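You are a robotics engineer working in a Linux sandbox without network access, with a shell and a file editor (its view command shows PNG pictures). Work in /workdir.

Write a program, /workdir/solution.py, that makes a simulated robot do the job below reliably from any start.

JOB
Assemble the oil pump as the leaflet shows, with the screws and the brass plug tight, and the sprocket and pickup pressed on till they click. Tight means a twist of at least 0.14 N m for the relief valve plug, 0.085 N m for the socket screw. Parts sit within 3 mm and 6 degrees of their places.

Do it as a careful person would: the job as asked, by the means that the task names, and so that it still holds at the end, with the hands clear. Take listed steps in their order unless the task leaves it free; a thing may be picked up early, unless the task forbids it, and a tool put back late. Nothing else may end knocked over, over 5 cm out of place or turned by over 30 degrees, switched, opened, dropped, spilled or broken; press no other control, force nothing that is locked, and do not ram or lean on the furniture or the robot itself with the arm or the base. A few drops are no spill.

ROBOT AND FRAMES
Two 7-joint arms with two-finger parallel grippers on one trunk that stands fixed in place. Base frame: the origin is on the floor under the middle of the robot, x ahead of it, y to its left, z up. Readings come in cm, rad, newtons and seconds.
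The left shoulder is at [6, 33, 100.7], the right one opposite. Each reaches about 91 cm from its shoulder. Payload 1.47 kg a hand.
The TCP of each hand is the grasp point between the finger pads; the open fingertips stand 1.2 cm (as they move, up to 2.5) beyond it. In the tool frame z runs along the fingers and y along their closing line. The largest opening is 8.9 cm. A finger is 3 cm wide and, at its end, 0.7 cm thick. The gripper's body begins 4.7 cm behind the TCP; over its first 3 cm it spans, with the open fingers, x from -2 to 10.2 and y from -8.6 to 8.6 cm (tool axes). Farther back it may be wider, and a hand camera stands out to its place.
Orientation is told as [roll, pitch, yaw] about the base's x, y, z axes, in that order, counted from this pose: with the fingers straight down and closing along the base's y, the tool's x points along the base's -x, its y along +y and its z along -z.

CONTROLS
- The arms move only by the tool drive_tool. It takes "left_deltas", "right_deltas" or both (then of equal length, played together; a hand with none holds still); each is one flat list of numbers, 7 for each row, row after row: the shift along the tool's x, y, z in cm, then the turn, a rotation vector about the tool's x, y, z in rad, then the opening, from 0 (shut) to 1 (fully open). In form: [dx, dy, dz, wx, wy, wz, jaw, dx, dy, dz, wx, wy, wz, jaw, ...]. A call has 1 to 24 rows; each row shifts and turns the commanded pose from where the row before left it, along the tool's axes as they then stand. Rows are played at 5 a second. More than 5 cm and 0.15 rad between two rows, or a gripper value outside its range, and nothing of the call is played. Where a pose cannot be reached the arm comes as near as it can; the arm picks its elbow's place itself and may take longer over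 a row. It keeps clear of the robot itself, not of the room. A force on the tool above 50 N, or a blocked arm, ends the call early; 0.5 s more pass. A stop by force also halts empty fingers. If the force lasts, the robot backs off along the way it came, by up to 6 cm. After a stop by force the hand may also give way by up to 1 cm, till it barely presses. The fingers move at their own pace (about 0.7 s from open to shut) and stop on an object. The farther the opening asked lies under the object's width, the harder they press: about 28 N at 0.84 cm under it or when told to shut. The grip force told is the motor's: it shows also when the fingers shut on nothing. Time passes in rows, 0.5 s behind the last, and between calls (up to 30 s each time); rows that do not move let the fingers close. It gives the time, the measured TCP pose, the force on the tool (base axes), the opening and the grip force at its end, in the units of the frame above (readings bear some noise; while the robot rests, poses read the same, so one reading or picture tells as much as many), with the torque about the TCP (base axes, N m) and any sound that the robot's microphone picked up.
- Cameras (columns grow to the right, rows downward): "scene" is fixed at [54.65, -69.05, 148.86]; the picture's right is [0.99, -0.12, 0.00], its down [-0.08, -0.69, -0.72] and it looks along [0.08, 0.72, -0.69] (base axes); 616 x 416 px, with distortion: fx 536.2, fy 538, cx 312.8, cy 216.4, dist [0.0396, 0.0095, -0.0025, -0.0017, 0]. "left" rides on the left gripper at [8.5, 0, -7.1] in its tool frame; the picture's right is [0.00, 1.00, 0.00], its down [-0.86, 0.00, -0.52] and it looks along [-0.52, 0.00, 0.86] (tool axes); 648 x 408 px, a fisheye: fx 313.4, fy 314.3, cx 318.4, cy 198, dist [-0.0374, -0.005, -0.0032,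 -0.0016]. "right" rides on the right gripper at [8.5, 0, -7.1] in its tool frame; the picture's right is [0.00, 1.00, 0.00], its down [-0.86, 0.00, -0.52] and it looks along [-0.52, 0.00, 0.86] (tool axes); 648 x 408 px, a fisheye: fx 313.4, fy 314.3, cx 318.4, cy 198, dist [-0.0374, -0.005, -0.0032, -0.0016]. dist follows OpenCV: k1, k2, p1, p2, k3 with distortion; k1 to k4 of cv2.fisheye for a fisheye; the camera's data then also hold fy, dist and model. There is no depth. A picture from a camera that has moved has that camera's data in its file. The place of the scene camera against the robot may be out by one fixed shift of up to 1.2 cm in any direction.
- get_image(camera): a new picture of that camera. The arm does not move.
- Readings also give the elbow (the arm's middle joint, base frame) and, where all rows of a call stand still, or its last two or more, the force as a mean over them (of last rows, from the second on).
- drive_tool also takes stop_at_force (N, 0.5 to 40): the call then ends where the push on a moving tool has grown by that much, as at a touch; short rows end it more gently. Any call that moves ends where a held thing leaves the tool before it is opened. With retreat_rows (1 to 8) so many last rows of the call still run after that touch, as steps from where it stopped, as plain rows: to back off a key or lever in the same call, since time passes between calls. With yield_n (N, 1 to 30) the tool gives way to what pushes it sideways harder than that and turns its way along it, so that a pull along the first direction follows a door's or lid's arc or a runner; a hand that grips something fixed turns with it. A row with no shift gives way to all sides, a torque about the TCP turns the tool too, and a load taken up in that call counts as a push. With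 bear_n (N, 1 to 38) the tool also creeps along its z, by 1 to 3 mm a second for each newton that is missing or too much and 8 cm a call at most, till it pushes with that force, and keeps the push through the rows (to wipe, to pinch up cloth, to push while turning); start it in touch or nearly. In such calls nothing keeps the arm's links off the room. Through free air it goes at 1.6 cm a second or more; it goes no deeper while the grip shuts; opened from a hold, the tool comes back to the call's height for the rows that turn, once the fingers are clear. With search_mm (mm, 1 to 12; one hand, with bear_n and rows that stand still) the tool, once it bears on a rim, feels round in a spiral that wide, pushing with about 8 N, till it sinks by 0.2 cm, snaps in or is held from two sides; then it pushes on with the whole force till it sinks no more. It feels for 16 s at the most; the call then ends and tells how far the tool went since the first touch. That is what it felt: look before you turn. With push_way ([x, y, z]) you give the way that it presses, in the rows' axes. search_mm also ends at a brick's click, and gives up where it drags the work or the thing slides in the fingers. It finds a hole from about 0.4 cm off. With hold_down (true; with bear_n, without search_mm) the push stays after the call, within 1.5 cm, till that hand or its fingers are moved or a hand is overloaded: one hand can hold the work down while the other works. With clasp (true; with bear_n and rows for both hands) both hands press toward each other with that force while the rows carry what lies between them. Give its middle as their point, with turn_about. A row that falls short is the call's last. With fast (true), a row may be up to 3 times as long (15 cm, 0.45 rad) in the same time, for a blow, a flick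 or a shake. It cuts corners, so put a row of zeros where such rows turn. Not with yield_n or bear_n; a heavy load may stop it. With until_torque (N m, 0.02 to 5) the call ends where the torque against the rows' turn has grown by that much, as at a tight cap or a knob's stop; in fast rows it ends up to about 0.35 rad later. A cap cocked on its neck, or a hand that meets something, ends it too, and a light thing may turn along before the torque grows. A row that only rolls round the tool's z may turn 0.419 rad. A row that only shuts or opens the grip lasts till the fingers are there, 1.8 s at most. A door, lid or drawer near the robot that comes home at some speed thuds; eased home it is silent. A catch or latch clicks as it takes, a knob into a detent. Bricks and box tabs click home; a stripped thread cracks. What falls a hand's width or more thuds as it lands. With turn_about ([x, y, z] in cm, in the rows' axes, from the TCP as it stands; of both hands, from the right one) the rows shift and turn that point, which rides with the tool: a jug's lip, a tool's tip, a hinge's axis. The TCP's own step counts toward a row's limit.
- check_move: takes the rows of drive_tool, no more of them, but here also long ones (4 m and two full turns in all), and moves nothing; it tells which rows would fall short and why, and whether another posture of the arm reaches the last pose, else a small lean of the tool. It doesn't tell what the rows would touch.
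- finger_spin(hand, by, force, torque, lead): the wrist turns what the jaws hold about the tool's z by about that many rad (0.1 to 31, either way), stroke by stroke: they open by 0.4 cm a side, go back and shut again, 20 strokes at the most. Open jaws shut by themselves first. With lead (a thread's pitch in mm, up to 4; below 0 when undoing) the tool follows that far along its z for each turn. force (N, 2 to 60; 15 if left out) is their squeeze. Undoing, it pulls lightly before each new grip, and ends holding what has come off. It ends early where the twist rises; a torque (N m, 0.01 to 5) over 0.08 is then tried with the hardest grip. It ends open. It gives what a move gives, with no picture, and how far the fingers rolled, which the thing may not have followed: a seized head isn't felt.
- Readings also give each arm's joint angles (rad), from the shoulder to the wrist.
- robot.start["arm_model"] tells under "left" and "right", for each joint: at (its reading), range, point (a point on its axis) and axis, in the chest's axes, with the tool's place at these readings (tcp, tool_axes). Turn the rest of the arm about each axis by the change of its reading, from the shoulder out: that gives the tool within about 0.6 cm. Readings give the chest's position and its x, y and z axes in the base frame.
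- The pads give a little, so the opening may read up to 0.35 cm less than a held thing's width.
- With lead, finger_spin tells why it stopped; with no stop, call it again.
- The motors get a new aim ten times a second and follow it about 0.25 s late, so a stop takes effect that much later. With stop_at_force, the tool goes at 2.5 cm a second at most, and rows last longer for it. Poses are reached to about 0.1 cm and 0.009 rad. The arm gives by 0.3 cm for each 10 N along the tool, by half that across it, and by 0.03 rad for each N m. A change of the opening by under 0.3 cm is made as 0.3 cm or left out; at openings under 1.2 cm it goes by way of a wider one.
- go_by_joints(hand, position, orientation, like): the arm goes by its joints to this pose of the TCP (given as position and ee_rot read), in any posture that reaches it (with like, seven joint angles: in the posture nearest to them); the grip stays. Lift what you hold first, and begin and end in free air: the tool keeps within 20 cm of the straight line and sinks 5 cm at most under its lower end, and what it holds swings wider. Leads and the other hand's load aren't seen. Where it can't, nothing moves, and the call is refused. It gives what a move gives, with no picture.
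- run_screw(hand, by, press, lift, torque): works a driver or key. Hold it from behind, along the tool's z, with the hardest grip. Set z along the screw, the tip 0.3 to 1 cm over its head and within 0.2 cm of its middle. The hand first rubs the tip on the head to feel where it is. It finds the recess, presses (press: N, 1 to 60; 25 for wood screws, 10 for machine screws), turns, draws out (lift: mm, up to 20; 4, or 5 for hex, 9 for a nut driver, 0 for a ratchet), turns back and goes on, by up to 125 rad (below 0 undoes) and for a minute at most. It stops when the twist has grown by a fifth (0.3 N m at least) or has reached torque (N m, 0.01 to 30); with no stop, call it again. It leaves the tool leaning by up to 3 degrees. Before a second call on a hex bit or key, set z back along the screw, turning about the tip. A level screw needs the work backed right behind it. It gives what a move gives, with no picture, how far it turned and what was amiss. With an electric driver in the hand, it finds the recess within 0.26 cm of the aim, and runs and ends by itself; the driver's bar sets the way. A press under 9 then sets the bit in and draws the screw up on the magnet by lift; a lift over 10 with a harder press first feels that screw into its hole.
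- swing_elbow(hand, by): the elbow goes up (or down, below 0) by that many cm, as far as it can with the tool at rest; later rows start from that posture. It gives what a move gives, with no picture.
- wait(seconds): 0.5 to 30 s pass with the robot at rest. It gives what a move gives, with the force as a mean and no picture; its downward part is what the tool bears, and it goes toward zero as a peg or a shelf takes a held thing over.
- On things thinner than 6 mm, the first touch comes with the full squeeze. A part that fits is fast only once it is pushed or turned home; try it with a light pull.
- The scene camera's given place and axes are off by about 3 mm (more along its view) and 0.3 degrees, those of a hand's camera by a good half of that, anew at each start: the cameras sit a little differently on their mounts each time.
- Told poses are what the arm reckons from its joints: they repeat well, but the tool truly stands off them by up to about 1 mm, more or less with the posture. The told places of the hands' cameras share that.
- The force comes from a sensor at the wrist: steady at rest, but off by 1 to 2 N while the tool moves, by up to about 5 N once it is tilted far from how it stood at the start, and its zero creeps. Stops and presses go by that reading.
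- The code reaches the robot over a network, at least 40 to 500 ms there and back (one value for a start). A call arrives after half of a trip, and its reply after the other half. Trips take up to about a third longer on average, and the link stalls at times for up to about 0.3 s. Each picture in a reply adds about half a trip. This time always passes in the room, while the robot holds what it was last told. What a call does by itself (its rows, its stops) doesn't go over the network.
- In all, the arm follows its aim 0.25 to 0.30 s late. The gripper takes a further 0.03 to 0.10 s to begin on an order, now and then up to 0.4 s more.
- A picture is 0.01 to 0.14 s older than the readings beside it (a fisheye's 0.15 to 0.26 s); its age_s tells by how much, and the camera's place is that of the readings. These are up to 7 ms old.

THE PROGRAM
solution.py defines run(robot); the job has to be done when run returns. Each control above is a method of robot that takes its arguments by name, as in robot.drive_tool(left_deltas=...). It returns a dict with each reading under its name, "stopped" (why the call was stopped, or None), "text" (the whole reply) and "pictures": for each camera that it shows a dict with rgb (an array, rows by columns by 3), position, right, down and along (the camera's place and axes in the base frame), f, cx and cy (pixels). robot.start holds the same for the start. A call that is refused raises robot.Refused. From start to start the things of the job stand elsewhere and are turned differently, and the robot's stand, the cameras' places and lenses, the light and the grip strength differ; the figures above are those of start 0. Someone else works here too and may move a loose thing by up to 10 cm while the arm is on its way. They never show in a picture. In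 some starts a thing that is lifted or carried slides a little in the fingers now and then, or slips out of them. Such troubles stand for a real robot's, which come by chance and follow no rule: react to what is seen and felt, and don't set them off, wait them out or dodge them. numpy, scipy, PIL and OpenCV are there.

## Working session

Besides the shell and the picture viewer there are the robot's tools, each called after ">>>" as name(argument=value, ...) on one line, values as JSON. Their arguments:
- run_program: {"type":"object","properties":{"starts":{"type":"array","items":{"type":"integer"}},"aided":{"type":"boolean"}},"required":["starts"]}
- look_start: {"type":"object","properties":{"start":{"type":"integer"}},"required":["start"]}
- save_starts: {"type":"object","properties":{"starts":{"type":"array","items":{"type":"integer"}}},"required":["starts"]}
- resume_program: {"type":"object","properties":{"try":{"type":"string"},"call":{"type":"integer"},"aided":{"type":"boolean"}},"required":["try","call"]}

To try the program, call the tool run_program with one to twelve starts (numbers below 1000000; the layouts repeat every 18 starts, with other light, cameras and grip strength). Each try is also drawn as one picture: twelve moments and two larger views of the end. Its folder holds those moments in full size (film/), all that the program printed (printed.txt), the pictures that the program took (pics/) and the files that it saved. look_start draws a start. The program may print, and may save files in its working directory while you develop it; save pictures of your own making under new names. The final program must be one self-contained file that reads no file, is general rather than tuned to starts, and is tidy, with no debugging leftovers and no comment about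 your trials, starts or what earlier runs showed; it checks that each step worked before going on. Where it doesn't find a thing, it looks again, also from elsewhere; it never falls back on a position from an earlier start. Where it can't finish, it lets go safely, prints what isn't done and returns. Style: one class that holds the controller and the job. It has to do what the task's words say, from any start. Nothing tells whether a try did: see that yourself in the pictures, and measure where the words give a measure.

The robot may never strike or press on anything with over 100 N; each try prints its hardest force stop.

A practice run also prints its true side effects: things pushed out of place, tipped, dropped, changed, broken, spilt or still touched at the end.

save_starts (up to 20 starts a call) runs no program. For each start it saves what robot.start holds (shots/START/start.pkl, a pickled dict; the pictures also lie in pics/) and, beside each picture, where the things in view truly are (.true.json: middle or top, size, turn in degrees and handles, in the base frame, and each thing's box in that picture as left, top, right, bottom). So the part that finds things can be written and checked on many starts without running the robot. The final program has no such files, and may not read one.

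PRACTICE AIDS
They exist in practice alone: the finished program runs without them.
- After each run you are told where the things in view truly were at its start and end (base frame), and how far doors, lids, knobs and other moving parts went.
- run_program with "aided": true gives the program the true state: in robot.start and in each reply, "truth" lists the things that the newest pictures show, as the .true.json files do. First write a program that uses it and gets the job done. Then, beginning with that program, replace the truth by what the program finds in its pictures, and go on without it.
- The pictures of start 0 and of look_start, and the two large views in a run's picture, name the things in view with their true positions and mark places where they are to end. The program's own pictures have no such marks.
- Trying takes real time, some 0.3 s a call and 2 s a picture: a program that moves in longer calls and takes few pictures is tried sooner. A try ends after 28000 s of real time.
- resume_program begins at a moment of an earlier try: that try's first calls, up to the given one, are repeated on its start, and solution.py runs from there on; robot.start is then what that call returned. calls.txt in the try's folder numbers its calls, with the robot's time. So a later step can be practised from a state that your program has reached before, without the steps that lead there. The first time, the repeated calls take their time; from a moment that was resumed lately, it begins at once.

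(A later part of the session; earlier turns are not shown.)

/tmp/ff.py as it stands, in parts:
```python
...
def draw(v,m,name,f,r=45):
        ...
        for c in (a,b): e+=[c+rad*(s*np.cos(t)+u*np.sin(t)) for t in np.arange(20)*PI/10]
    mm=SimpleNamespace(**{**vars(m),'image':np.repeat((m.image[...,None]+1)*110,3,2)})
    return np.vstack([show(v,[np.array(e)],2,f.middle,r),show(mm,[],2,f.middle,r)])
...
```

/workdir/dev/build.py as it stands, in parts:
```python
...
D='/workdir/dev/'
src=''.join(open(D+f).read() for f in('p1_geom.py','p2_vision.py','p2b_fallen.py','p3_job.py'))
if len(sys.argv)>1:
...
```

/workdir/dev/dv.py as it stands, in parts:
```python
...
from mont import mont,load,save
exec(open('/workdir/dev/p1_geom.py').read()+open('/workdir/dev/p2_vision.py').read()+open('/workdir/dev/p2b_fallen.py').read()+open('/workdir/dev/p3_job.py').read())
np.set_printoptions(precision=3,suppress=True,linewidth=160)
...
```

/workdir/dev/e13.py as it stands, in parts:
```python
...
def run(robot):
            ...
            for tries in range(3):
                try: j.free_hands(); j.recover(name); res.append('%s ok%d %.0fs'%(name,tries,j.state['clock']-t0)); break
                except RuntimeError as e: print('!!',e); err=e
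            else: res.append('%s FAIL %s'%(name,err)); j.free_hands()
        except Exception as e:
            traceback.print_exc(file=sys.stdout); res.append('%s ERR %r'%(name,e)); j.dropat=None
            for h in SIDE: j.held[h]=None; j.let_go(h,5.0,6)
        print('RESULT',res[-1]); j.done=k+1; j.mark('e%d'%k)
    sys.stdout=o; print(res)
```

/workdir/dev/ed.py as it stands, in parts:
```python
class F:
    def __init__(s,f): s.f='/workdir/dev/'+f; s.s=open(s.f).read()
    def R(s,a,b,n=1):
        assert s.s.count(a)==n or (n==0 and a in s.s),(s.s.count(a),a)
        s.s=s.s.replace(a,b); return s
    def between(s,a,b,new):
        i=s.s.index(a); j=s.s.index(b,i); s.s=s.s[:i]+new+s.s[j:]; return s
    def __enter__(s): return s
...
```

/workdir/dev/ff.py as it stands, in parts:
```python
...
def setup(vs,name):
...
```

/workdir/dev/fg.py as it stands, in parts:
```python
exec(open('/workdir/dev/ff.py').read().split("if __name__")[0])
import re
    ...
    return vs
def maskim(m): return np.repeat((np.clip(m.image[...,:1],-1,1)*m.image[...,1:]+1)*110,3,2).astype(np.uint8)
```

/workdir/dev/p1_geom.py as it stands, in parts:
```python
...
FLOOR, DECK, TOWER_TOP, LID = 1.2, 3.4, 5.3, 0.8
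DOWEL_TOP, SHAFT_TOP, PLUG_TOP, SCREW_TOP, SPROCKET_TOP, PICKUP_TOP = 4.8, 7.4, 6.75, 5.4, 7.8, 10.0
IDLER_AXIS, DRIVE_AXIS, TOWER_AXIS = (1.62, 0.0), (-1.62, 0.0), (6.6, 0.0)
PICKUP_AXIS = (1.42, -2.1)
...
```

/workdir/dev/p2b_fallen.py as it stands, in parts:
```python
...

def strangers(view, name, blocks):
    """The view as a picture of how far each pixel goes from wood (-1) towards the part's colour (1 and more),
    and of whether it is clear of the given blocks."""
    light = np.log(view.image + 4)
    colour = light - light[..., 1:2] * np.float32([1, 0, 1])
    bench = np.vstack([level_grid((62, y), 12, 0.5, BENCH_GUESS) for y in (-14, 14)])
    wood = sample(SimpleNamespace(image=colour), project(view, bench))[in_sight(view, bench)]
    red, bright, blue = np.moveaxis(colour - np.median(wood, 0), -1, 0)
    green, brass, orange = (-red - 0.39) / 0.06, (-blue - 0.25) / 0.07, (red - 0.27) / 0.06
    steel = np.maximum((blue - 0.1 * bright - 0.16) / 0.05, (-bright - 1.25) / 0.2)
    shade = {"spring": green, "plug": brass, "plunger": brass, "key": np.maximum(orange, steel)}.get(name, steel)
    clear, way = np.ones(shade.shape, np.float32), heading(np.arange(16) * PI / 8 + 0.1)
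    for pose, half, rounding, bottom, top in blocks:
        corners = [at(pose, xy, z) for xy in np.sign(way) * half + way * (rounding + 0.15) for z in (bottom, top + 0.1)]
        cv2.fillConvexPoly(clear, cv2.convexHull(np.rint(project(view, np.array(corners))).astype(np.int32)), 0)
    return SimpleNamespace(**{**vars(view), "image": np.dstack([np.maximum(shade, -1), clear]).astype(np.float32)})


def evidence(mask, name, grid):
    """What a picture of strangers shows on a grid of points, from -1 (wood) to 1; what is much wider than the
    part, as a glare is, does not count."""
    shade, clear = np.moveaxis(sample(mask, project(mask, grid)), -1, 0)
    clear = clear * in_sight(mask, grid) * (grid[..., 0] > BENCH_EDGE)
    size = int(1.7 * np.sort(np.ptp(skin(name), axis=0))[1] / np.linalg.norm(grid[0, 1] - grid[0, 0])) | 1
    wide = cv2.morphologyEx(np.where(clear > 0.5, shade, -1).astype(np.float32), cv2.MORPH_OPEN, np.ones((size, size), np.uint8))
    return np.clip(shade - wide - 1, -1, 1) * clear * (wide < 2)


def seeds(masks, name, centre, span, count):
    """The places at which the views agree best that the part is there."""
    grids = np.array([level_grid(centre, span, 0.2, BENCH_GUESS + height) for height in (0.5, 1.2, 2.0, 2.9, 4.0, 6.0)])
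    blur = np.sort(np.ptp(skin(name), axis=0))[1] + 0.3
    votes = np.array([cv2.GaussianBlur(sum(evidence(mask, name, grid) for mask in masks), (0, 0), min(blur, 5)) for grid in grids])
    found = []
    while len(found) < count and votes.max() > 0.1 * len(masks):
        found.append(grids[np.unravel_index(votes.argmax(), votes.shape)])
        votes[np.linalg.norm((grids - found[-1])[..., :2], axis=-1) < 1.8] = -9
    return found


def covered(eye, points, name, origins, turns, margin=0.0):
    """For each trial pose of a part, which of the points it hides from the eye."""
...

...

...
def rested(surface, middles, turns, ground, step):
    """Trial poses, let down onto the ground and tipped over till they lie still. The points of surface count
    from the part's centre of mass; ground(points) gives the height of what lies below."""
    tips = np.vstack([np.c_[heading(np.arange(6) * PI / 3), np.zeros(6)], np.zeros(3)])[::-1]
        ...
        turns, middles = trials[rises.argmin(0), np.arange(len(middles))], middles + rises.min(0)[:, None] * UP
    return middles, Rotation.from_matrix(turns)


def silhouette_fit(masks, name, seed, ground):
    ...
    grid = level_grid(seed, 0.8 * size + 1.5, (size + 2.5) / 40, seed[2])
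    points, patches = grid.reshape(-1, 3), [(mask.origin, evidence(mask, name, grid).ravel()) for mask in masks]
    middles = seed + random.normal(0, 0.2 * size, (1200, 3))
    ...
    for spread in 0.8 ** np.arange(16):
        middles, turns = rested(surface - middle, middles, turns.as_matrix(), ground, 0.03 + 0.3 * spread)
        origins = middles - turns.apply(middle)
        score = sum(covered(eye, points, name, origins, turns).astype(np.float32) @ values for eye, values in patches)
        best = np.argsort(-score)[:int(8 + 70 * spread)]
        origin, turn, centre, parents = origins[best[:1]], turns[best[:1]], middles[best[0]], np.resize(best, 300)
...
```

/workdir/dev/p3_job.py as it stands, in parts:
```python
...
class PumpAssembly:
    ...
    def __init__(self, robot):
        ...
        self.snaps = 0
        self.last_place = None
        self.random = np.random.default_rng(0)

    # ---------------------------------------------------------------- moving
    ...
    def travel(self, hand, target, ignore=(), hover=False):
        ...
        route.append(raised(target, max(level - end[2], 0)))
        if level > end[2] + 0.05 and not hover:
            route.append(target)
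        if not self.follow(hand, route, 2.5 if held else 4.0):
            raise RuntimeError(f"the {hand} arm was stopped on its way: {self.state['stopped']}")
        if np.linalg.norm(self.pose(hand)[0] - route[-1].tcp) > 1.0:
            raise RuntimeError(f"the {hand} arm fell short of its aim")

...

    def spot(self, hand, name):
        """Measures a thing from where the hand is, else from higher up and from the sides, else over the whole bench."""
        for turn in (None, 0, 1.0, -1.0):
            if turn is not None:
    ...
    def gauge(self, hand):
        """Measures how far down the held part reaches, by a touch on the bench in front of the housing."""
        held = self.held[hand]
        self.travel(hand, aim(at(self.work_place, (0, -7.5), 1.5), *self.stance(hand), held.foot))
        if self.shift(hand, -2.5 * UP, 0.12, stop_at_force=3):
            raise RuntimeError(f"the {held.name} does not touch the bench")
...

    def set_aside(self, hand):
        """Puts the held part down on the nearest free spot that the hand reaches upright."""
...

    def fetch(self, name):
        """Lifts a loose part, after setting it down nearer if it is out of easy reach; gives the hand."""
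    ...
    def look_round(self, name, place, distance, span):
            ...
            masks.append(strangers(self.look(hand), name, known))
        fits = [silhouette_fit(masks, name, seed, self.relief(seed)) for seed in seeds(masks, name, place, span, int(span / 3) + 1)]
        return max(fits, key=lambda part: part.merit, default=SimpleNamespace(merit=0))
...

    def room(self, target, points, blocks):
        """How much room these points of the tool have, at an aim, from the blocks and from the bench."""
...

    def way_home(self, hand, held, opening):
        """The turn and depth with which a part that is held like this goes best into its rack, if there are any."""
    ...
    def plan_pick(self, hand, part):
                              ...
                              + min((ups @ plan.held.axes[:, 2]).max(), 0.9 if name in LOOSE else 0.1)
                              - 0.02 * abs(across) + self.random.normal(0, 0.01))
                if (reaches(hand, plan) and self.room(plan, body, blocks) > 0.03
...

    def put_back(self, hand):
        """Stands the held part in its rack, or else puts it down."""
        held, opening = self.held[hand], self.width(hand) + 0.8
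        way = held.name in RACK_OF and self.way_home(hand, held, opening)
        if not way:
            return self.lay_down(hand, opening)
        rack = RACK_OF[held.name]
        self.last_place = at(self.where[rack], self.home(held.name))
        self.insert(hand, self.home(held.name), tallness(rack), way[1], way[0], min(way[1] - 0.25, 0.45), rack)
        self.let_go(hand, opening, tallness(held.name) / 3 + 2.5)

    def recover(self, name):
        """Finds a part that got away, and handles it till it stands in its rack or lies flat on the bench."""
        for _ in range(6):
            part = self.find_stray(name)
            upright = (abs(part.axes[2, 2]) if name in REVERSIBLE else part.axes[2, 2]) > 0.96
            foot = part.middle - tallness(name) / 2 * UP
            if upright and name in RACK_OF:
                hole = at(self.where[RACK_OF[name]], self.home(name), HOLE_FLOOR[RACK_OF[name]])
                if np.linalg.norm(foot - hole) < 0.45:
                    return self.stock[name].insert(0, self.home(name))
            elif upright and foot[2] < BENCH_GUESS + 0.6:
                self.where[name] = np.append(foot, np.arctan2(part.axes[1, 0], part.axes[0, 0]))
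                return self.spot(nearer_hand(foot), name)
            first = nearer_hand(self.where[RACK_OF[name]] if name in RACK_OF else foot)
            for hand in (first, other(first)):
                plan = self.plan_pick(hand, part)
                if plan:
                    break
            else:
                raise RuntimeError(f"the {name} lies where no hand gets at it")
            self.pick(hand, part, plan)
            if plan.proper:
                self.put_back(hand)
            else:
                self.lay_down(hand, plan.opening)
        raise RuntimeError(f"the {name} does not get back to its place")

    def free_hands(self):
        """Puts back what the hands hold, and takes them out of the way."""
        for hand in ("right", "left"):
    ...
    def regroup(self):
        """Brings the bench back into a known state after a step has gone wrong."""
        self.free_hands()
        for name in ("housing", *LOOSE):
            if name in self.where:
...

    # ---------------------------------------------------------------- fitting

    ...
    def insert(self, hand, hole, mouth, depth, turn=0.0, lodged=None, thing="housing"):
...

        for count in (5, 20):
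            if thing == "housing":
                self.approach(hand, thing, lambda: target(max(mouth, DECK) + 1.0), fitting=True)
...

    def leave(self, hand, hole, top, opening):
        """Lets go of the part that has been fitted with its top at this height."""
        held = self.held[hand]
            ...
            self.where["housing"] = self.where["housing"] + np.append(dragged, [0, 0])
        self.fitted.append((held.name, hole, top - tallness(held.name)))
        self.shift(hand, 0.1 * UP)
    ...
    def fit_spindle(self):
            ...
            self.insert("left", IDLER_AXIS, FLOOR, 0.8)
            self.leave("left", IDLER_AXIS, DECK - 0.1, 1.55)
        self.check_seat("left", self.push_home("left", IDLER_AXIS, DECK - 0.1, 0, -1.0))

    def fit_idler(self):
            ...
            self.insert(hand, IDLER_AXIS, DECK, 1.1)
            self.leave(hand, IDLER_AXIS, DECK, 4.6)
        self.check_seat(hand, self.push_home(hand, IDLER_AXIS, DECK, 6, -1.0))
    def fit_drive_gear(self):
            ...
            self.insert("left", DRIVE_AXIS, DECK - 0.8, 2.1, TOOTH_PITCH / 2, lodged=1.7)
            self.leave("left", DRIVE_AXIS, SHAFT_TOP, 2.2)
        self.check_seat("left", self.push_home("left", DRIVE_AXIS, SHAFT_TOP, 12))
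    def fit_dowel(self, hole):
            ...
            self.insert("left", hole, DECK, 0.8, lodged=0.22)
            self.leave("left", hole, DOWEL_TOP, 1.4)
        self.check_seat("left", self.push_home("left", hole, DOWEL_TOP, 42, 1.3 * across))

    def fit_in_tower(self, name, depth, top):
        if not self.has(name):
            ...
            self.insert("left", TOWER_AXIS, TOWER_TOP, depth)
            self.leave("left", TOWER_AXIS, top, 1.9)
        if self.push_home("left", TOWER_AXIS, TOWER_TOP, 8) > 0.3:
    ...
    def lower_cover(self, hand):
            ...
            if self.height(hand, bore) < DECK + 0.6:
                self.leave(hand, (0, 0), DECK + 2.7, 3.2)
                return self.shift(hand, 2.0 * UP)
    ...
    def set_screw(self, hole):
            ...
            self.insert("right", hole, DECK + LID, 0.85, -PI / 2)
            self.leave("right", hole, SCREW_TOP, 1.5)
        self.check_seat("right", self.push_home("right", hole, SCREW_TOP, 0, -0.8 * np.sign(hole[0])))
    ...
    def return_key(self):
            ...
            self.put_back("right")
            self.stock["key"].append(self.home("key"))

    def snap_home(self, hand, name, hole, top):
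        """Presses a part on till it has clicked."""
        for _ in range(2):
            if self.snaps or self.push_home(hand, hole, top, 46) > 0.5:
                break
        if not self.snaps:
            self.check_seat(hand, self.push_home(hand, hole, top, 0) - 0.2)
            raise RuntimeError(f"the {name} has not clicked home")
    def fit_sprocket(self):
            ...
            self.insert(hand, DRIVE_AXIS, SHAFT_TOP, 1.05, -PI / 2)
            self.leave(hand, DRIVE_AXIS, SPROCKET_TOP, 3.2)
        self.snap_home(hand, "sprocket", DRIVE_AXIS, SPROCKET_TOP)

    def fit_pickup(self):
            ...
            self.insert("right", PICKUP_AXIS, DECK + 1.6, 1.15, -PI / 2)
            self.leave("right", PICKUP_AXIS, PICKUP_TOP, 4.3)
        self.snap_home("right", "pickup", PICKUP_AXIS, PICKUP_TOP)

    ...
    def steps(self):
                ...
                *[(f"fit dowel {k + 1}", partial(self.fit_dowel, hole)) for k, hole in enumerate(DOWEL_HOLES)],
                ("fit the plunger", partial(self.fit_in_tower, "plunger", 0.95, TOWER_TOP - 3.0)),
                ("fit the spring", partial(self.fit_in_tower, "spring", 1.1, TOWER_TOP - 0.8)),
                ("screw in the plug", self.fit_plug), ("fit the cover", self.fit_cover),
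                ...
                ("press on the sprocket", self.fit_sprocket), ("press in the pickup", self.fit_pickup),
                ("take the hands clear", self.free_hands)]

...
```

```bash
cd /workdir/dev && cat > /tmp/e.py <<'EOF'
import sys; sys.path.insert(0,'/workdir/dev')
from ed import F
with F('p2b_fallen.py') as f:
    f.between('def strangers','def covered','''def strangers(view, name, blocks):
    """The view as a picture of 1 where the part's colour shows and -1 where it does not. It is 0 on the given
    blocks, and on patches much too large to be the part."""
    light = np.log(view.image + 4)
    colour = light - light[..., 1:2] * np.float32([1, 0, 1])
    bench = np.vstack([level_grid((62, y), 12, 0.5, BENCH_GUESS) for y in (-14, 14)])
    wood = sample(SimpleNamespace(image=colour), project(view, bench))[in_sight(view, bench)]
    red, bright, blue = np.moveaxis(colour - np.median(wood, 0), -1, 0)
    green, brass, orange = (-red - 0.39) / 0.06, (-blue - 1.3 * red - 0.28) / 0.06, (0.2 * bright - blue - 0.24) / 0.06
    steel = np.maximum((blue - 0.1 * bright - 0.17) / 0.06, (-bright - 1.25) / 0.2)
    shade = {"spring": green, "plug": brass, "plunger": brass, "key": np.maximum(orange, steel)}.get(name, steel)
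    image, way = np.clip(shade, -1, 1).astype(np.float32), heading(np.arange(16) * PI / 8 + 0.1)
    for pose, half, rounding, bottom, top in blocks:
        corners = [at(pose, xy, z) for xy in np.sign(way) * half + way * (rounding + 0.15) for z in (bottom, top + 0.1)]
        cv2.fillConvexPoly(image, cv2.convexHull(np.rint(project(view, np.array(corners))).astype(np.int32)), 0)
    area = np.sort(np.ptp(skin(name), axis=0))[1:].prod() * (view.focal[0] / (view.origin[2] - BENCH_GUESS - 2)) ** 2
    _, patches, measures, _ = cv2.connectedComponentsWithStats((image > 0.3).astype(np.uint8), connectivity=4)
    large = (patches > 0) & (measures[patches, cv2.CC_STAT_AREA] > min(4 * area, 1.5 * area + 3000))
    image[(cv2.dilate(large.astype(np.uint8), np.ones((7, 7), np.uint8)) > 0) & (image > -0.5)] = 0
    return SimpleNamespace(**{**vars(view), "image": image})


def evidence(mask, grid):
    """What a picture of strangers shows on a grid of points, as far as the bench is behind them."""
    behind = mask.origin + (grid - mask.origin) * (mask.origin[2] - BENCH_GUESS) / (mask.origin[2] - grid[..., 2:])
    on_bench = ((behind[..., :2] > [BENCH_EDGE + 0.3, -35.0]) & (behind[..., :2] < [84.0, 33.0])).all(-1)
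    return sample(mask, project(mask, grid)) * in_sight(mask, grid) * on_bench


def seeds(masks, name, centre, span, count):
    """The places at which the views agree best that the part is there."""
    grids = np.array([level_grid(centre, span, 0.2, BENCH_GUESS + height) for height in (0.5, 1.2, 2.0, 2.9, 4.0, 6.0)])
    blur = min(np.sort(np.ptp(skin(name), axis=0))[1] + 0.3, 3.0)
    votes = np.array([cv2.GaussianBlur(sum(evidence(mask, grid) for mask in masks), (0, 0), blur) for grid in grids])
    found = []
    while len(found) < count and votes.max() > 0.15 * len(masks):
        found.append(grids[np.unravel_index(votes.argmax(), votes.shape)])
        votes[np.linalg.norm((grids - found[-1])[..., :2], axis=-1) < 1.8] = -9
    return found


''')
    f.R('evidence(mask, name, grid).ravel()','evidence(mask, grid).ravel()')
with F('ff.py') as f:
    f.R("np.repeat((np.clip(m.image[...,:1],-1,1)*m.image[...,1:]+1)*110,3,2)","np.repeat((m.image[...,None]+1)*110,3,2)")
with F('fg.py') as f:
    f.R("np.repeat((np.clip(m.image[...,:1],-1,1)*m.image[...,1:]+1)*110,3,2)","np.repeat((m.image[...,None]+1)*110,3,2)")
    f.s+='''
def judge(c):
    vs=views(c); ms,j=setup(vs,c.name); span=3.0 if c.close else 16
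    T={}
    for v in vs:
        for t in v.truth or []: T[t['name'],tuple(np.round(t['centre']))]=t
    ss=seeds(ms,c.name,c.place,span,int(span/3)+1)
    if c.name in RACK_OF:
        h=at(j.where[RACK_OF[c.name]],j.home(c.name),0.7+tallness(c.name)/2)
        if abs(h-c.place)[:2].max()<span: ss.append(h)
    stock=[at(j.where[RACK_OF[n]],s) for n in j.stock for s in j.stock[n]]
    own=[t for t in T.values() if t['name']==TN.get(c.name,c.name) and t['centre'][2]>70 and min([np.linalg.norm((t['centre']-s)[:2]) for s in stock]+[9])>.5]
    oth=[t for t in T.values() if t not in own and t['name']!='pump housing' and min([np.linalg.norm((t['centre']-s)[:2]) for s in stock]+[9])>.5 and not any(np.linalg.norm((t['centre']-p[:3])[:2])<1.5 for p in j.where.values())]
    c.true=[t for t in own if abs(t['centre']-c.place)[:2].max()<span]; c.good=[]; c.bad=[]
    for s in ss:
        f=silhouette_fit(ms,c.name,s,j.relief(s)); f.centre=f.origin+f.axes[:,2]*tallness(c.name)/2; f.tilt=np.degrees(np.arccos(f.axes[2,2]))
        t=min(own,key=lambda t:np.linalg.norm(f.centre-t['centre']),default=None)
        if t and np.linalg.norm(f.centre-t['centre'])<1.5: f.t=t; c.good.append(f)
        elif not any(np.linalg.norm((f.centre-t['centre'])[:2])<1+max(t['size'])/2 for t in oth): c.bad.append(f)
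    g=max(c.good,key=lambda f:f.merit,default=None); b=max(c.bad,key=lambda f:f.merit,default=None)
    return '%s %d %s %s'%(c.run[-3:],c.n,c.name,'C' if c.close else 'W')+(' ok %.2f e%.2f t%.0f/%d'%(g.merit,np.linalg.norm(g.centre-g.t['centre']),g.tilt,g.t['tilt']) if g else ' MISS %s t%d'%(c.true[0]['centre'],c.true[0]['tilt']) if c.true else '')+(' bad %.2f %s'%(b.merit,b.centre.round(0).astype(int)) if b and b.merit>0.35 else '')
if __name__=='__main__':
    from multiprocessing import Pool
    cs=[c for r in sys.argv[2:] for c in cases(r) if c.idx<=int(sys.argv[1])]
    print(len(cs))
    with Pool(2) as p: print(' | '.join(r for r in p.map(judge,cs,1) if r[-2:] not in(' W',' C')))
'''
EOF
python3 /tmp/e.py; export OMP_NUM_THREADS=1 OPENBLAS_NUM_THREADS=1; time python3 fg.py 5 029_start117 029_start118
```

```text
89
117 94 spindle W ok 0.61 e0.41 t90/90 bad 0.44 [66 22 76] | 117 104 spindle C ok 0.62 e0.21 t90/90 | 117 128 spindle W ok 0.87 e0.15 t90/90 bad 0.42 [60 23 76] | 117 138 spindle C ok 0.80 e0.14 t90/90 | 117 164 spindle W ok 0.53 e0.11 t180/180 | 117 413 screw W ok 0.41 e0.05 t0/0 | 117 1993 dowel W ok 0.41 e0.20 t180/0 | 117 2003 dowel W bad 0.79 [59 -8 80] | 117 2048 dowel W ok 0.00 e0.12 t0/0 | 117 2058 dowel W bad 0.71 [59 -8 79] | 117 2171 plug W ok 0.89 e0.09 t0/0 | 117 2181 plug C ok 0.89 e0.21 t27/0 | 117 2206 plug W ok 0.67 e0.10 t0/0 | 117 2216 plug C ok 0.68 e0.08 t0/0 | 117 2251 plunger W ok 0.73 e0.13 t90/90 | 117 2261 plunger C ok 0.78 e0.15 t90/90 | 117 2284 plunger W ok 0.71 e0.13 t90/90 | 117 2294 plunger C ok 0.76 e0.08 t90/90 | 117 2320 plunger W ok 0.04 e0.09 t180/180 | 117 2793 pickup W ok 0.84 e0.09 t0/0 | 117 2803 pickup C ok 0.74 e0.16 t0/0 | 117 2833 pickup W ok 0.82 e0.06 t0/0 | 117 4019 spring W ok 0.62 e0.18 t90/90 | 117 4029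 spring C ok 0.50 e0.09 t90/90 | 117 4129 idler gear W bad 0.67 [67 10 75] | 117 4139 idler gear W bad 0.47 [67 10 76] | 117 4149 idler gear C bad 0.68 [67 10 75] | 117 4186 sprocket W bad 0.91 [ 64 -10  75] | 117 4196 sprocket C bad 0.87 [ 64 -10  75] | 117 4271 key W bad 0.38 [ 62 -28  80] | 118 82 spindle W ok 0.81 e0.11 t90/90 | 118 92 spindle C ok 0.72 e0.08 t90/90 | 118 118 spindle W ok 0.59 e0.08 t0/180 | 118 128 spindle C ok 0.62 e0.11 t0/180 | 118 164 screw W ok 0.53 e0.58 t10/0 bad 0.36 [56 -1 75] | 118 194 screw W ok 0.53 e0.57 t11/0 bad 0.48 [58 -7 75] | 118 204 screw W bad 0.37 [78 11 75] | 118 469 drive gear W ok 0.84 e0.30 t90/90 | 118 479 drive gear C ok 0.82 e0.18 t90/90 | 118 511 drive gear W ok 0.55 e0.09 t0/0 | 118 521 drive gear W ok 0.38 e1.46 t69/0 bad 0.38 [65 15 77] | 118 531 drive gear W ok 0.55 e0.12 t0/0 | 118 739 dowel W ok 0.69 e0.20 t71/89 | 118 749 dowel C ok 0.67 e0.20 t109/89 | 118 778 dowel W ok 0.76 e0.22 t102/90 | 118 788 dowel C ok 0.65 e0.22 t104/90 | 118 812 dowel W ok 0.90 e0.23 t90/90 bad 0.36 [66 24 76] | 118 1010 plug W ok 0.75 e0.39 t90/0 | 118 1020 plug C ok 0.86 e0.06 t0/0 | 118 1051 plug W ok 0.70 e0.69 t90/0 | 118 1061 plug C ok 0.71 e0.70 t180/0 | 118 1085 plug W ok 0.78 e0.09 t90/90 | 118 1647 plunger W ok 0.74 e0.06 t90/90 | 118 1657 plunger W ok 0.67 e0.22 t90/90 | 118 1667 plunger W ok 0.72 e0.03 t90/90 | 118 1687 plunger C ok 0.65 e0.02 t90/90 | 118 1818 pickup W ok 0.72 e0.07 t11/10 | 118 1828 pickup C ok 0.68 e0.10 t10/10 | 118 1906 pickup W ok 0.75 e0.03 t0/0 | 118 3034 spring W ok 0.64 e0.47 t98/89 | 118 3044 spring C ok 0.65 e0.35 t90/89 | 118 3069 spring W ok 0.64 e0.11 t90/90 | 118 3079 spring C ok 0.65 e0.11 t90/90 | 118 3103 spring W ok 0.18 e0.03 t180/180 | 118 3383 sprocket W ok 0.95 e0.07 t0/0 | 118 3393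 sprocket W ok 0.93 e0.17 t0/0 | 118 3403 sprocket C ok 0.92 e0.11 t0/0 | 118 3443 cover W ok 0.90 e0.12 t16/16 | 118 3453 cover C ok 0.89 e0.08 t16/16 | 118 3476 cover W ok 0.94 e0.11 t11/13 | 118 3486 cover C ok 0.93 e0.04 t13/13 | 118 3521 key W bad 0.76 [ 69 -14  75]
real	5m34.704s
user	9m18.666s
sys	1m16.519s
```

```bash
cd /workdir/runs && sh() { grep -v "match\[\|^      \[.*touch\|== mark\|press \|MOVED" $1/log.txt | sed 's/  */ /g; s/the commanded pose.*//' | cut -c1-130 | awk -v n="## $2" -v m=$3 -v s=${4:-0} '/^## /{on=($0==n)} on{c++; if(c<=m&&c>s)print}'; }; sh 029_start118 "drive gear" 16 5;  sh 029_start118 dowel 26 3; sh 029_start118 screw 8 3; sh 029_start118 spring 17 3; sh 029_start117 spring 12 7
```

```text
 round[479] drive gear [57.4 9.55 75.76] 0.83 [57.38 9.42 75.76] tilt 90 TRUE ([56.5, 9.2, 75.9], 90)
 plan_pick left aside 0.6 pitch 72 [0. 0. 1.79] open 2.1 True 4s
 grip left drive gear 1.15 [-0.36 1.41 0.25] [1.72 0. 6.9 ]
 true[486 1077s] drive gear [ 0.15 0.03 -0.15] tilt 90 w 1.15 F 28.0
 true[489 1084s] drive gear [ 0.17 -0.01 -0.2 ] tilt 0 w 1.15 F 28.1
 inserted pin rack 0.74 of 0.75 calls 11 [-0.08 0.03]
 round[511] drive gear [63.93 14.48 75. ] 0.58 [46.99 13.32 75.76] tilt 90 TRUE ([64.0, 14.5, 78.2], 0)
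 round[521] drive gear [58. 0. 75.] 0.58 [47.49 19.26 76.47] tilt 33 TRUE ([64.0, 14.5, 78.2], 0)
 round[531] drive gear [58. 20. 75.] 0.59 [47.19 30.3 76.5 ] tilt 39 TRUE ([64.0, 14.5, 78.2], 0)
 round[541] drive gear [ 58. -20. 75.] 0.55 [ 46.91 -13.24 75.76] tilt 90 TRUE ([64.0, 14.5, 78.2], 0)
 round[551] drive gear [70. 0. 75.] 0.61 [86.73 -3.86 76.47] tilt 33 TRUE ([64.0, 14.5, 78.2], 0)
DROP dowel 0.03 [58.92 19.03 83.92] ([59.8, 19.1, 75.9], 89)
 round[739] dowel [58.92 19.03 75. ] 0.71 [59.73 19.13 75.82] tilt 82 TRUE ([59.8, 19.1, 75.9], 89)
 round[749] dowel [59.73 19.13 75.82] 0.67 [59.6 19.12 75.86] tilt 110 TRUE ([59.8, 19.1, 75.9], 89)
 plan_pick left aside 0.2 pitch 0 [0. 0. 2.03] open 1.7 True 13s
 grip left dowel 0.79 [0.38 0.7 0.43] [-1.74 -0.01 2.63]
 true[756 1746s] dowel [ 0.19 -0.1 -0.04] tilt 90 w 0.79 F 27.7
 true[759 1753s] dowel [ 0.21 -0.1 0.07] tilt 22 w 0.79 F 27.9
 inserted pin rack 0.07 of 0.20 calls 8 [-0.02 0.05]
 round[778] dowel [58.94 18.99 75. ] 0.71 [59.63 18.48 75.78] tilt 102 TRUE ([59.8, 18.4, 75.9], 90)
 round[788] dowel [59.63 18.48 75.78] 0.67 [59.61 18.47 75.8 ] tilt 76 TRUE ([59.8, 18.4, 75.9], 90)
 plan_pick left aside -0.2 pitch 0 [0.7 0. 2.18] open 1.7 False 12s
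 grip left dowel 0.79 [0.12 0.96 0.39] [-1.05 -0.01 2.56]
 true[796 1832s] dowel [ 0.2 -0.05 -0.08] tilt 90 w 0.79 F 28.0
 true[799 1842s] dowel [ 0.02 -0.02 -0.06] tilt 109 w 0.79 F 28.4
 laid [52.7 8. 74.75] pitch -18
 round[812] dowel [52.7 8. 75. ] 0.89 [52.59 8.16 74.38] tilt 90 TRUE ([52.7, 8.0, 74.4], 90)
 round[822] dowel [52.59 8.16 74.38] 0.88 [52.61 8.16 74.36] tilt 90 TRUE ([52.7, 8.0, 74.4], 90)
 plan_pick left aside 0.5 pitch 72 [-1.25 0. 2.18] open 1.7 True 13s
 grip left dowel 0.79 [-0.89 1.59 -0.15] [-0.76 0. 3.94]
 true[829 1916s] dowel [0.06 0.04 0.08] tilt 90 w 0.79 F 28.0
 true[832 1923s] dowel [ 0.06 -0.06 -0.01] tilt 1 w 0.79 F 27.6
 inserted pin rack 0.62 of 0.55 calls 3 [-0.06 -0.01]
 round[846] dowel [58.94 18.99 75. ] 0.50 [47.8 29.69 74.36] tilt 90 TRUE ([59.0, 23.0, 75.9], 0)
DROP screw 0.08 [ 58.92 -18.16 84.07] ([58.7, -18.7, 76.6], 0)
 round[164] screw [ 58.92 -18.16 75. ] 0.57 [ 45.92 -24.99 74.41] tilt 82 TRUE ([58.9, -25.3, 75.8], 0)
 round[174] screw [58. 0. 75.] 0.43 [47.97 8.83 74.4 ] tilt 82 TRUE ([58.7, -18.7, 76.6], 0)
 round[184] screw [58. 20. 75.] 0.44 [47.82 11.42 74.43] tilt 82 TRUE ([58.7, -18.7, 76.6], 0)
 round[194] screw [ 58. -20. 75.] 0.53 [ 47.43 -23.1 74.41] tilt 82 TRUE ([58.9, -21.7, 75.8], 0)
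DROP spring 0.03 [64. 18.89 83.77] ([62.5, 18.5, 76.1], 89)
 round[3034] spring [64. 18.89 75. ] 0.65 [62.96 18.62 76.03] tilt 98 TRUE ([62.5, 18.5, 76.1], 89)
 round[3044] spring [62.96 18.62 76.03] 0.66 [62.83 18.58 76.05] tilt 90 TRUE ([62.5, 18.5, 76.1], 89)
 plan_pick left aside 0.4 pitch 0 [0. 0. 2.04] open 2.1 False 13s
 grip left spring 1.12 [ 0.49 0.29 -0.48] [-1.68 0. 2.04]
 true[3052 6544s] spring [-0.31 -0.06 -0.04] tilt 90 w 1.12 F 27.2
 true[3055 6553s] spring [-0.48 0.01 -0.03] tilt 90 w 1.12 F 27.9
 laid [52.7 8. 74.65] pitch -0
 round[3069] spring [52.7 8. 75. ] 0.67 [53.15 8.15 74.54] tilt 90 TRUE ([53.2, 8.1, 74.6], 90)
 round[3079] spring [53.15 8.15 74.54] 0.67 [53.1 8.07 74.54] tilt 90 TRUE ([53.2, 8.1, 74.6], 90)
 plan_pick left aside 0.5 pitch 72 [-1.05 0. 2.19] open 2.1 True 12s
 grip left spring 1.12 [-0.4 0.84 -0.74] [-0.53 -0. 3.75]
 true[3086 6620s] spring [ 0.1 -0.03 0.08] tilt 90 w 1.12 F 28.1
 true[3089 6628s] spring [ 0.03 -0.06 -0.02] tilt 179 w 1.12 F 27.9
 [4032 8064s] drive_tool stopped in row 2 (left hand): the held thing left the tool 
!! the left hand met something on its way to the spring
 round[4048] spring [73.4 17.28 75. ] 0.75 [66.82 16.4 74.51] tilt 90 TRUE None
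 round[4058] spring [66.82 16.4 74.51] 0.64 [66.89 16.4 74.51] tilt 90 TRUE None
 plan_pick left None 6s
```

```bash
cd /workdir/dev && cat > /tmp/e.py <<'EOF'
import sys; sys.path.insert(0,'/workdir/dev')
from ed import F
with F('p1_geom.py') as f:
    f.R('''DOWEL_TOP, SHAFT_TOP, PLUG_TOP, SCREW_TOP, SPROCKET_TOP, PICKUP_TOP = 4.8, 7.4, 6.75, 5.4, 7.8, 10.0
''','''SHAFT_TOP, PLUG_TOP, SCREW_TOP = 7.4, 6.75, 5.4
TOPS = {"spindle": 3.3, "idler gear": DECK, "drive gear": SHAFT_TOP, "dowel": 4.8, "plunger": 2.3, "spring": 4.5,
        "plug": PLUG_TOP, "cover": 6.1, "screw": SCREW_TOP, "sprocket": 7.8, "pickup": 10.0}
''')
with F('p2b_fallen.py') as f:
    f.R('''It is 0 on the given
    blocks, and on patches''','''It is 0 where the given
    blocks may hide the part or be taken for it, and on patches''')
    f.R('''    for pose, half, rounding, bottom, top in blocks:
        corners''','''    vivid = np.maximum(image, 0) * (name in ("spring", "plug", "plunger"))
    for pose, half, rounding, bottom, top in blocks:
        corners''')
    f.R('''    area = np.sort''','''    image = np.where(image == 0, vivid, image)
    area = np.sort''')
    f.R('''part's centre of mass; ground(points) gives the height of what lies below."""''','''part's centre of mass; ground(points) gives the height of what lies below. Also tells which
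    of the poses rest on one level."""''')
    f.R('''    return middles, Rotation.from_matrix(turns)
''','''    outside = middles[:, None] + surface @ turns.swapaxes(-1, -2)
    below = np.ma.masked_where(outside[..., 2] > ground(outside) + 0.15, ground(outside))
    return middles, Rotation.from_matrix(turns), (below.max(1) - below.min(1)).filled(1) < 0.2
''')
    f.R('middles, turns = rested(','middles, turns, level = rested(')
    f.R('best = np.argsort(-score)','best = np.argsort(-score - 0.12 * abs(score) * level)')
with F('p3_job.py') as f:
    f.R('''        self.last_place = None
''','''        self.last_place = None
        self.last_hole = None
''')
    f.R('''        if level > end[2] + 0.05 and not hover:
            route.append(target)
        if not self.follow(hand, route, 2.5 if held else 4.0):
            raise RuntimeError(f"the {hand} arm was stopped on its way: {self.state['stopped']}")
        if np.linalg.norm(self.pose(hand)[0] - route[-1].tcp) > 1.0:
''','''        low = end[2] + (body @ target.tool[2]).min() < self.bench[hand] + 3.0
        down = [target] if level > end[2] + 0.05 and not hover else []
        if (not self.follow(hand, route if low else route + down, 2.5 if held else 4.0)
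                or low and down and not self.follow(hand, down, 0.5, stop_at_force=8)):
            raise RuntimeError(f"the {hand} arm was stopped on its way: {self.state['stopped']}")
        if np.linalg.norm(self.pose(hand)[0] - (route + down)[-1].tcp) > 1.0:
''')
    f.between('    def set_aside','    def fetch','''    def free_spot(self, hand):
        """The nearest free pose for the held part at which the hand reaches it upright, with as little turning as may be."""
        held, others, (origin, axes) = self.held[hand], self.blocks(), self.held_frame(hand)
        (axis, _, width), now = GRIPS[held.name], np.arctan2(axes[1, 0], axes[0, 0])
        spots = np.stack(np.meshgrid(np.arange(self.work_place[0] - 2.5, 80, 0.5), np.arange(-22, 30, 0.5), [self.bench[hand]]), -1)
        body = hand_points(width + 1.2)
        for yaw in sorted(now + np.arange(-6, 6) * PI / 6,
                          key=lambda yaw: abs(yaw - now) + 9 * (held.name == "cover" and abs(wrap(yaw + PI / 2)) > 0.8)):
            pose = np.array([0, 0, 0, yaw])
            near = spots[stretch(hand, spots + at(pose, axis, 10.0), attitude(0)) < MAX_STRETCH - 1.0]
            room = gaps(near[:, None] + footprint(held.name, pose), others + self.work_room(held.name)).min(1)
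            for spot in near[np.argsort(np.linalg.norm(near - origin, axis=1) - 10 * np.minimum(room, 2.2))[:600]]:
                target = poise(hand, held, spot, yaw)
                if reaches(hand, target) and self.room(target, body, others) > 0.1 and self.room(raised(target, 0.6), body, others) > 0.6:
                    return np.append(spot, yaw)
        raise RuntimeError(f"there is no room to put the {held.name} down")

    def set_aside(self, hand):
        """Puts the held loose part down flat, out of the way and in easy reach."""
        name, pose = self.held[hand].name, self.free_spot(hand)
        self.travel(hand, poise(hand, self.held[hand], pose[:3] + 0.7 * UP, pose[3]))
        self.shift(hand, -1.0 * UP, 0.1, stop_at_force=4)
        self.where[name] = pose
        self.let_go(hand, self.width(hand) + 1.2)
        self.spot(hand, name)

''')
    f.between('''        fits = [silhouette_fit(masks''','    def room(','''        starts = seeds(masks, name, place, span, int(span / 3) + 1)
        if name in RACK_OF and np.linalg.norm((self.home_place(name) - place)[:2]) < span:
            starts.append(self.home_place(name))
        return max((silhouette_fit(masks, name, start, self.relief(start)) for start in starts), key=lambda part: part.merit,
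                   default=SimpleNamespace(merit=0))

    def find_stray(self, name):
        """Looks for a part round the place where it was last, then over the whole bench, and each time from close by
        at what may be it. Gives None if it is not to be seen."""
        for x, y in [self.last_place[:2]] + sorted(product((57, 71), (-21, 0, 20)), key=lambda xy: np.linalg.norm(xy - self.last_place[:2])):
            part = self.look_round(name, np.array([x, y, BENCH_GUESS + 1]), 17, 16)
            if part.merit > 0.35:
                part = self.look_round(name, part.middle, 9, 3.0)
                if part.merit > (0.35 if self.at_home(part) else 0.48):
                    self.last_place = part.middle
                    return part
        return None

''')
    f.R('''    def way_home(''','''    def home_place(self, name):
        rack = RACK_OF[name]
        return at(self.where[rack], self.home(name), HOLE_FLOOR[rack] + tallness(name) / 2)

    def at_home(self, part):
        """Whether a part that got away stands in its hole of the rack."""
        return (part.merit > 0 and part.name in RACK_OF and abs(part.axes[2, 2]) > 0.94
                and np.linalg.norm((part.middle - self.home_place(part.name))[:2]) < 0.3 + 0.05 * tallness(part.name))

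    def restock(self, name):
        self.stock[name].insert(0, self.home(name))

    def way_home(''')
    f.R("- 0.02 * abs(across) + self.random","- 0.02 * abs(across) - 0.1 * span + self.random")
    f.between('    def put_back','    # ---------------------------------------------------------------- fitting','''    def put_back(self, hand):
        """Stands the held part in its rack or flat on the bench, or else lays it down to be gripped in a better way."""
        name, opening = self.held[hand].name, self.width(hand) + 0.8
        if name in LOOSE:
            return self.set_aside(hand)
        rack, way = RACK_OF[name], self.way_home(hand, self.held[hand], opening)
        if not way:
            return self.lay_down(hand, opening)
        self.last_place = self.home_place(name)
        self.insert(hand, self.home(name), tallness(rack), way[1], way[0], min(way[1] - 0.25, 0.45), rack)
        self.let_go(hand, opening, tallness(name) / 3 + 2.5)
        if way[1] > 0.5:
            self.restock(name)

    def recover(self, name):
        """Finds a part that got away, and handles it till it stands in its rack or lies flat on the bench. One that is
        not to be seen may have dropped into the hole that it was over; the step that needs it will feel for it there."""
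        part = self.find_stray(name)
        if not part:
            hole, self.last_hole = self.last_hole, None
            if hole and name in TOPS and np.linalg.norm((self.last_place - at(self.where["housing"], hole))[:2]) < 2.5:
                return self.fitted.append((name, hole, TOPS[name] - tallness(name)))
            return self.restock(name) if name in RACK_OF else self.survey([name])
        if self.at_home(part):
            return self.restock(name)
        upright = abs(part.axes[2, 2]) if name in REVERSIBLE else part.axes[2, 2]
        if name in LOOSE and upright > 0.995 and (skin(name) @ part.axes[2]).min() + part.origin[2] < BENCH_GUESS + 0.5:
            self.where[name] = np.r_[part.origin[:2], BENCH_GUESS, np.arctan2(part.axes[1, 0], part.axes[0, 0])]
            return self.spot(nearer_hand(part.origin), name)
        first = nearer_hand(self.home_place(name) if name in RACK_OF else part.origin)
        for hand in (first, other(first)):
            plan = self.plan_pick(hand, part)
            if plan:
                self.pick(hand, part, plan)
                return self.put_back(hand) if plan.proper else self.lay_down(hand, plan.opening)
        raise RuntimeError(f"the {name} lies where no hand gets at it")

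    def lift_hands(self):
        """Takes both hands up out of the work; a hand that has no part opens first."""
        self.call("wait", seconds=0.5)
        for hand in ("right", "left"):
            if self.held[hand]:
                self.shift(hand, 3.5 * UP, 0.4)
            elif self.pose(hand)[0][2] < BENCH_GUESS + 15:
                self.let_go(hand, self.opening[hand] or min(self.width(hand) + 1.5, FULL_OPEN), 5.0)

    def empty_hands(self):
        for hand in SIDE:
            if self.held[hand]:
                try:
                    self.put_back(hand)
                except RuntimeError:
                    if self.held[hand]:
                        self.shift(hand, 2.0 * UP, 0.4)
                        self.lay_down(hand, self.width(hand) + 0.8)

    def withdraw(self):
        self.lift_hands()
        self.empty_hands()
        for hand in SIDE:
            self.rest(hand)

    def regroup(self):
        """Brings the bench back into a known state after a step has gone wrong."""
        self.lift_hands()
        for name in ("housing", *LOOSE):
            if name in self.where:
                self.spot(nearer_hand(self.where[name]), name, anew=True)
        if self.work_place is not None:
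            self.empty_hands()
            for _ in range(6):
                for name in self.strays():
                    self.recover(name)
            if self.strays():
                raise RuntimeError(f"the {self.strays()[0]} does not get back to its place")
            self.clear_lane()

''')
    f.R('''    def spot(self, hand, name):
        """Measures a thing from where the hand is, else from higher up and from the sides, else over the whole bench."""
        for turn in (None, 0, 1.0, -1.0):''','''    def spot(self, hand, name, anew=False):
        """Measures a thing from where the hand is, else (or anew) from higher up and from the sides, else over the
        whole bench."""
        for turn in (None, 0, 1.0, -1.0)[anew:]:''')
    f.R('''        for count in (5, 20):
''','''        self.last_hole = hole if thing == "housing" else None
        for count in (5, 20):
''')
    f.R('''    def leave(self, hand, hole, top, opening):
        """Lets go of the part that has been fitted with its top at this height."""''','''    def leave(self, hand, hole, opening):
        """Lets go of the part that has been fitted."""''')
    f.R('hole, top - tallness(held.name)))','hole, TOPS[held.name] - tallness(held.name)))\n        self.last_hole = None')
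    f.R('IDLER_AXIS, DECK - 0.1, 1.55','IDLER_AXIS, 1.55').R('IDLER_AXIS, DECK - 0.1, 0','IDLER_AXIS, TOPS["spindle"], 0').R('IDLER_AXIS, DECK, 4.6','IDLER_AXIS, 4.6').R('DRIVE_AXIS, SHAFT_TOP, 2.2','DRIVE_AXIS, 2.2')
    f.R('hole, DOWEL_TOP, 1.4','hole, 1.4').R('hole, DOWEL_TOP, 42','hole, TOPS["dowel"], 42').R('def fit_in_tower(self, name, depth, top)','def fit_in_tower(self, name, depth)').R('TOWER_AXIS, top, 1.9','TOWER_AXIS, 1.9')
    f.R('0.95, TOWER_TOP - 3.0','0.95').R('1.1, TOWER_TOP - 0.8','1.1').R('(0, 0), DECK + 2.7, 3.2','(0, 0), 3.2').R('hole, SCREW_TOP, 1.5','hole, 1.5')
    f.R('DRIVE_AXIS, SPROCKET_TOP, 3.2','DRIVE_AXIS, 3.2').R('PICKUP_AXIS, PICKUP_TOP, 4.3','PICKUP_AXIS, 4.3').R('"sprocket", DRIVE_AXIS, SPROCKET_TOP','"sprocket", DRIVE_AXIS').R('"pickup", PICKUP_AXIS, PICKUP_TOP','"pickup", PICKUP_AXIS')
    f.R('def snap_home(self, hand, name, hole, top)','def snap_home(self, hand, name, hole)').R('self.push_home(hand, hole, top, 46)','self.push_home(hand, hole, TOPS[name], 46)').R('self.push_home(hand, hole, top, 0) - 0.2','self.push_home(hand, hole, TOPS[name], 0) - 0.2')
    f.R('''        held = self.held[hand]
        for _ in range(3):
            self.approach(hand, "housing", lambda: target(9.0''','''        held, self.last_hole = self.held[hand], (0, 0)
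        for _ in range(3):
            self.approach(hand, "housing", lambda: target(9.0''')
    f.R('''            self.stock["key"].append(self.home("key"))
''','''        if not self.stock["key"]:
            raise RuntimeError("the key is not in its block")
''')
    f.R('("take the hands clear", self.free_hands)','("take the hands clear", self.withdraw)').R('''            self.free_hands()
        except''','''            self.withdraw()
        except''')
with F('e13.py') as f:
    f.R("try: j.free_hands(); j.recover(name);","try: j.regroup();").R("%(name,err)); j.free_hands()","%(name,err)); break")
    f.R("            for h in SIDE: j.held[h]=None; j.let_go(h,5.0,6)\n","            break\n")
EOF
python3 /tmp/e.py; grep -n "free_hands\|DOWEL_TOP\|SPROCKET_TOP\|PICKUP_TOP" *.py | grep -v "^e[0-9]\.\|^e1[012]" ; python3 build.py full.py; python3 -m pyflakes ../solution.py 2>&1 | head -5
```

```text
python3.13: No module named pyflakes
```

>>> run_program(starts=[105,109], aided=true)

```text
start 105: the program ran to its end; ended at 1270 s after 796 calls; force stops 1, the hardest at 50 N; side effects: op key is still touched; picture: runs/030_start105/film.png
truly, at the start (base frame, cm): pump housing middle [71.2, -2.6, 76.7], turned -77.0 degrees; dowel pin middle [59.0, 23.0, 75.9], turned -90.0 degrees; dowel pin middle [59.0, 19.0, 75.9], turned -90.0 degrees; idler spindle middle [59.0, 14.5, 76.2], turned -90.0 degrees; idler gear middle [81.1, 9.8, 75.1], turned -123.0 degrees; drive gear middle [64.0, 14.5, 78.2], turned -90.0 degrees; relief plunger middle [64.0, 23.0, 75.6], turned -90.0 degrees; relief spring middle [64.0, 19.0, 75.8], turned -90.0 degrees; pump cover middle [72.3, 25.3, 75.3], turned -74.0 degrees; socket screw middle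 [58.9, -18.1, 75.8], turned -90.0 degrees; socket screw middle [58.9, -21.7, 75.8], turned -90.0 degrees; socket screw middle [58.9, -25.3, 75.8], turned -90.0 degrees; socket screw middle [58.9, -28.9, 75.8], turned -90.0 degrees; relief valve plug middle [63.9, -18.7, 75.8], turned -90.0 degrees; drive sprocket middle [82.7, -6.9, 74.8], turned -66.0 degrees; oil pickup middle [63.9, -23.9, 77.9], turned -90.0 degrees
truly, at the end (base frame, cm): pump housing middle [59.6, -2.5, 76.7], turned -95.0 degrees; dowel pin middle [60.0, 3.3, 77.6], turned -86.0 degrees; dowel pin middle [59.3, -5.5, 77.6], turned -97.0 degrees; idler spindle middle [59.6, -2.7, 75.8], turned -109.0 degrees; idler gear middle [59.6, -2.7, 76.3], turned 89.0 degrees; drive gear middle [59.8, 0.5, 77.9], turned -80.0 degrees; pump cover middle [59.7, -1.1, 78.7], turned -94.0 degrees; socket screw middle [61.9, -5.6, 77.8], turned 61.0 degrees; socket screw middle [62.5, 3.0, 78.3], turned -97.0 degrees; socket screw middle [56.9, -5.2, 78.3], turned -93.0 degrees; relief valve plug middle [59.2, -7.7, 79.7], turned -153.0 degrees; drive sprocket middle [82.7, -6.9, 74.8], turned -66.0 degrees; oil pickup middle [63.9, -23.9, 77.9], turned -90.0 degrees; t-handle hex key middle [81.3, -6.7, 86.1], turned 172.0 degrees; pump leaflet middle [99.3, 8.2, 87.3], turned -98.0 degrees; yellow scrap tray middle [72.5, 45.5, 75.5], turned -90.0 degrees
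FAIL ['set screw 4: the screw slipped out of the right hand (537)', 'tighten the screws: a screw does not get tight (736)', 'tighten the screws: the right arm fell short of its aim (748)', 'tighten the screws: the right arm fell short of its aim (760)', 'tighten the screws: the right arm fell short of its aim (772)', 'tighten the screws: the right arm fell short of its aim (784)', 'tighten the screws: the right arm fell short of its aim (796)']

start 109: the program ran to its end; ended at 1030 s after 605 calls; force stops 0; side effects: op dowel is still touched; picture: runs/030_start109/film.png
truly, at the start (base frame, cm): pump housing middle [70.2, -1.7, 76.7], turned -85.0 degrees; dowel pin middle [59.0, 23.0, 75.9], turned -90.0 degrees; dowel pin middle [59.0, 19.0, 75.9], turned -90.0 degrees; idler spindle middle [59.0, 14.5, 76.2], turned -90.0 degrees; idler gear middle [80.3, -0.6, 75.1], turned -87.0 degrees; drive gear middle [64.0, 14.5, 78.2], turned -90.0 degrees; relief plunger middle [64.0, 23.0, 75.6], turned -90.0 degrees; relief spring middle [64.0, 19.0, 75.8], turned -90.0 degrees; pump cover middle [83.4, 10.1, 75.3], turned -77.0 degrees; socket screw middle [58.9, -18.1, 75.8], turned -90.0 degrees; socket screw middle [58.9, -21.7, 75.8], turned -90.0 degrees; socket screw middle [58.9, -25.3, 75.8], turned -90.0 degrees; relief valve plug middle [63.9, -18.7, 75.8], turned -90.0 degrees; drive sprocket middle [73.1, -12.6, 74.8], turned -81.0 degrees; oil pickup middle [63.9, -23.9, 77.9], turned -90.0 degrees; pad pin middle [59.0, 60.7, 75.9], turned 0.0 degrees
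truly, at the end (base frame, cm): pump housing middle [60.1, -2.2, 76.7], turned -90.0 degrees; dowel pin middle [59.0, 23.0, 75.9], turned -90.0 degrees; dowel pin middle [60.1, -4.8, 83.2], turned 87.0 degrees; idler spindle middle [60.1, -2.5, 75.8], turned -146.0 degrees; idler gear middle [60.1, -2.5, 76.3], turned -126.0 degrees; drive gear middle [60.1, 0.7, 77.9], turned -72.0 degrees; relief plunger middle [64.0, 23.0, 75.6], turned -90.0 degrees; relief spring middle [64.0, 19.0, 75.8], turned -90.0 degrees; pump cover middle [83.4, 10.1, 75.3], turned -77.0 degrees; socket screw middle [58.9, -18.1, 75.8], turned -90.0 degrees; socket screw middle [58.9, -21.7, 75.8], turned -90.0 degrees; socket screw middle [58.9, -25.3, 75.8], turned -90.0 degrees; socket screw middle [58.9, -28.9, 75.8], turned -90.0 degrees; relief valve plug middle [63.9, -18.7, 75.8], turned -90.0 degrees; drive sprocket middle [73.1, -12.6, 74.8], turned -81.0 degrees; oil pickup middle [63.9, -23.9, 77.9], turned -90.0 degrees
FAIL ['fit the spindle: the spindle slipped out of the left hand (81)', 'fit the spindle: the left hand did not get hold of the spindle (166)', 'fit dowel 1: the left arm fell short of its aim (389)', 'fit dowel 1: the left arm fell short of its aim (430)', 'fit dowel 1: the left arm fell short of its aim (467)', 'fit dowel 1: the left arm fell short of its aim (503)', 'fit dowel 1: the left arm fell short of its aim (544)', 'fit dowel 1: the left arm fell short of its aim (605)']
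```

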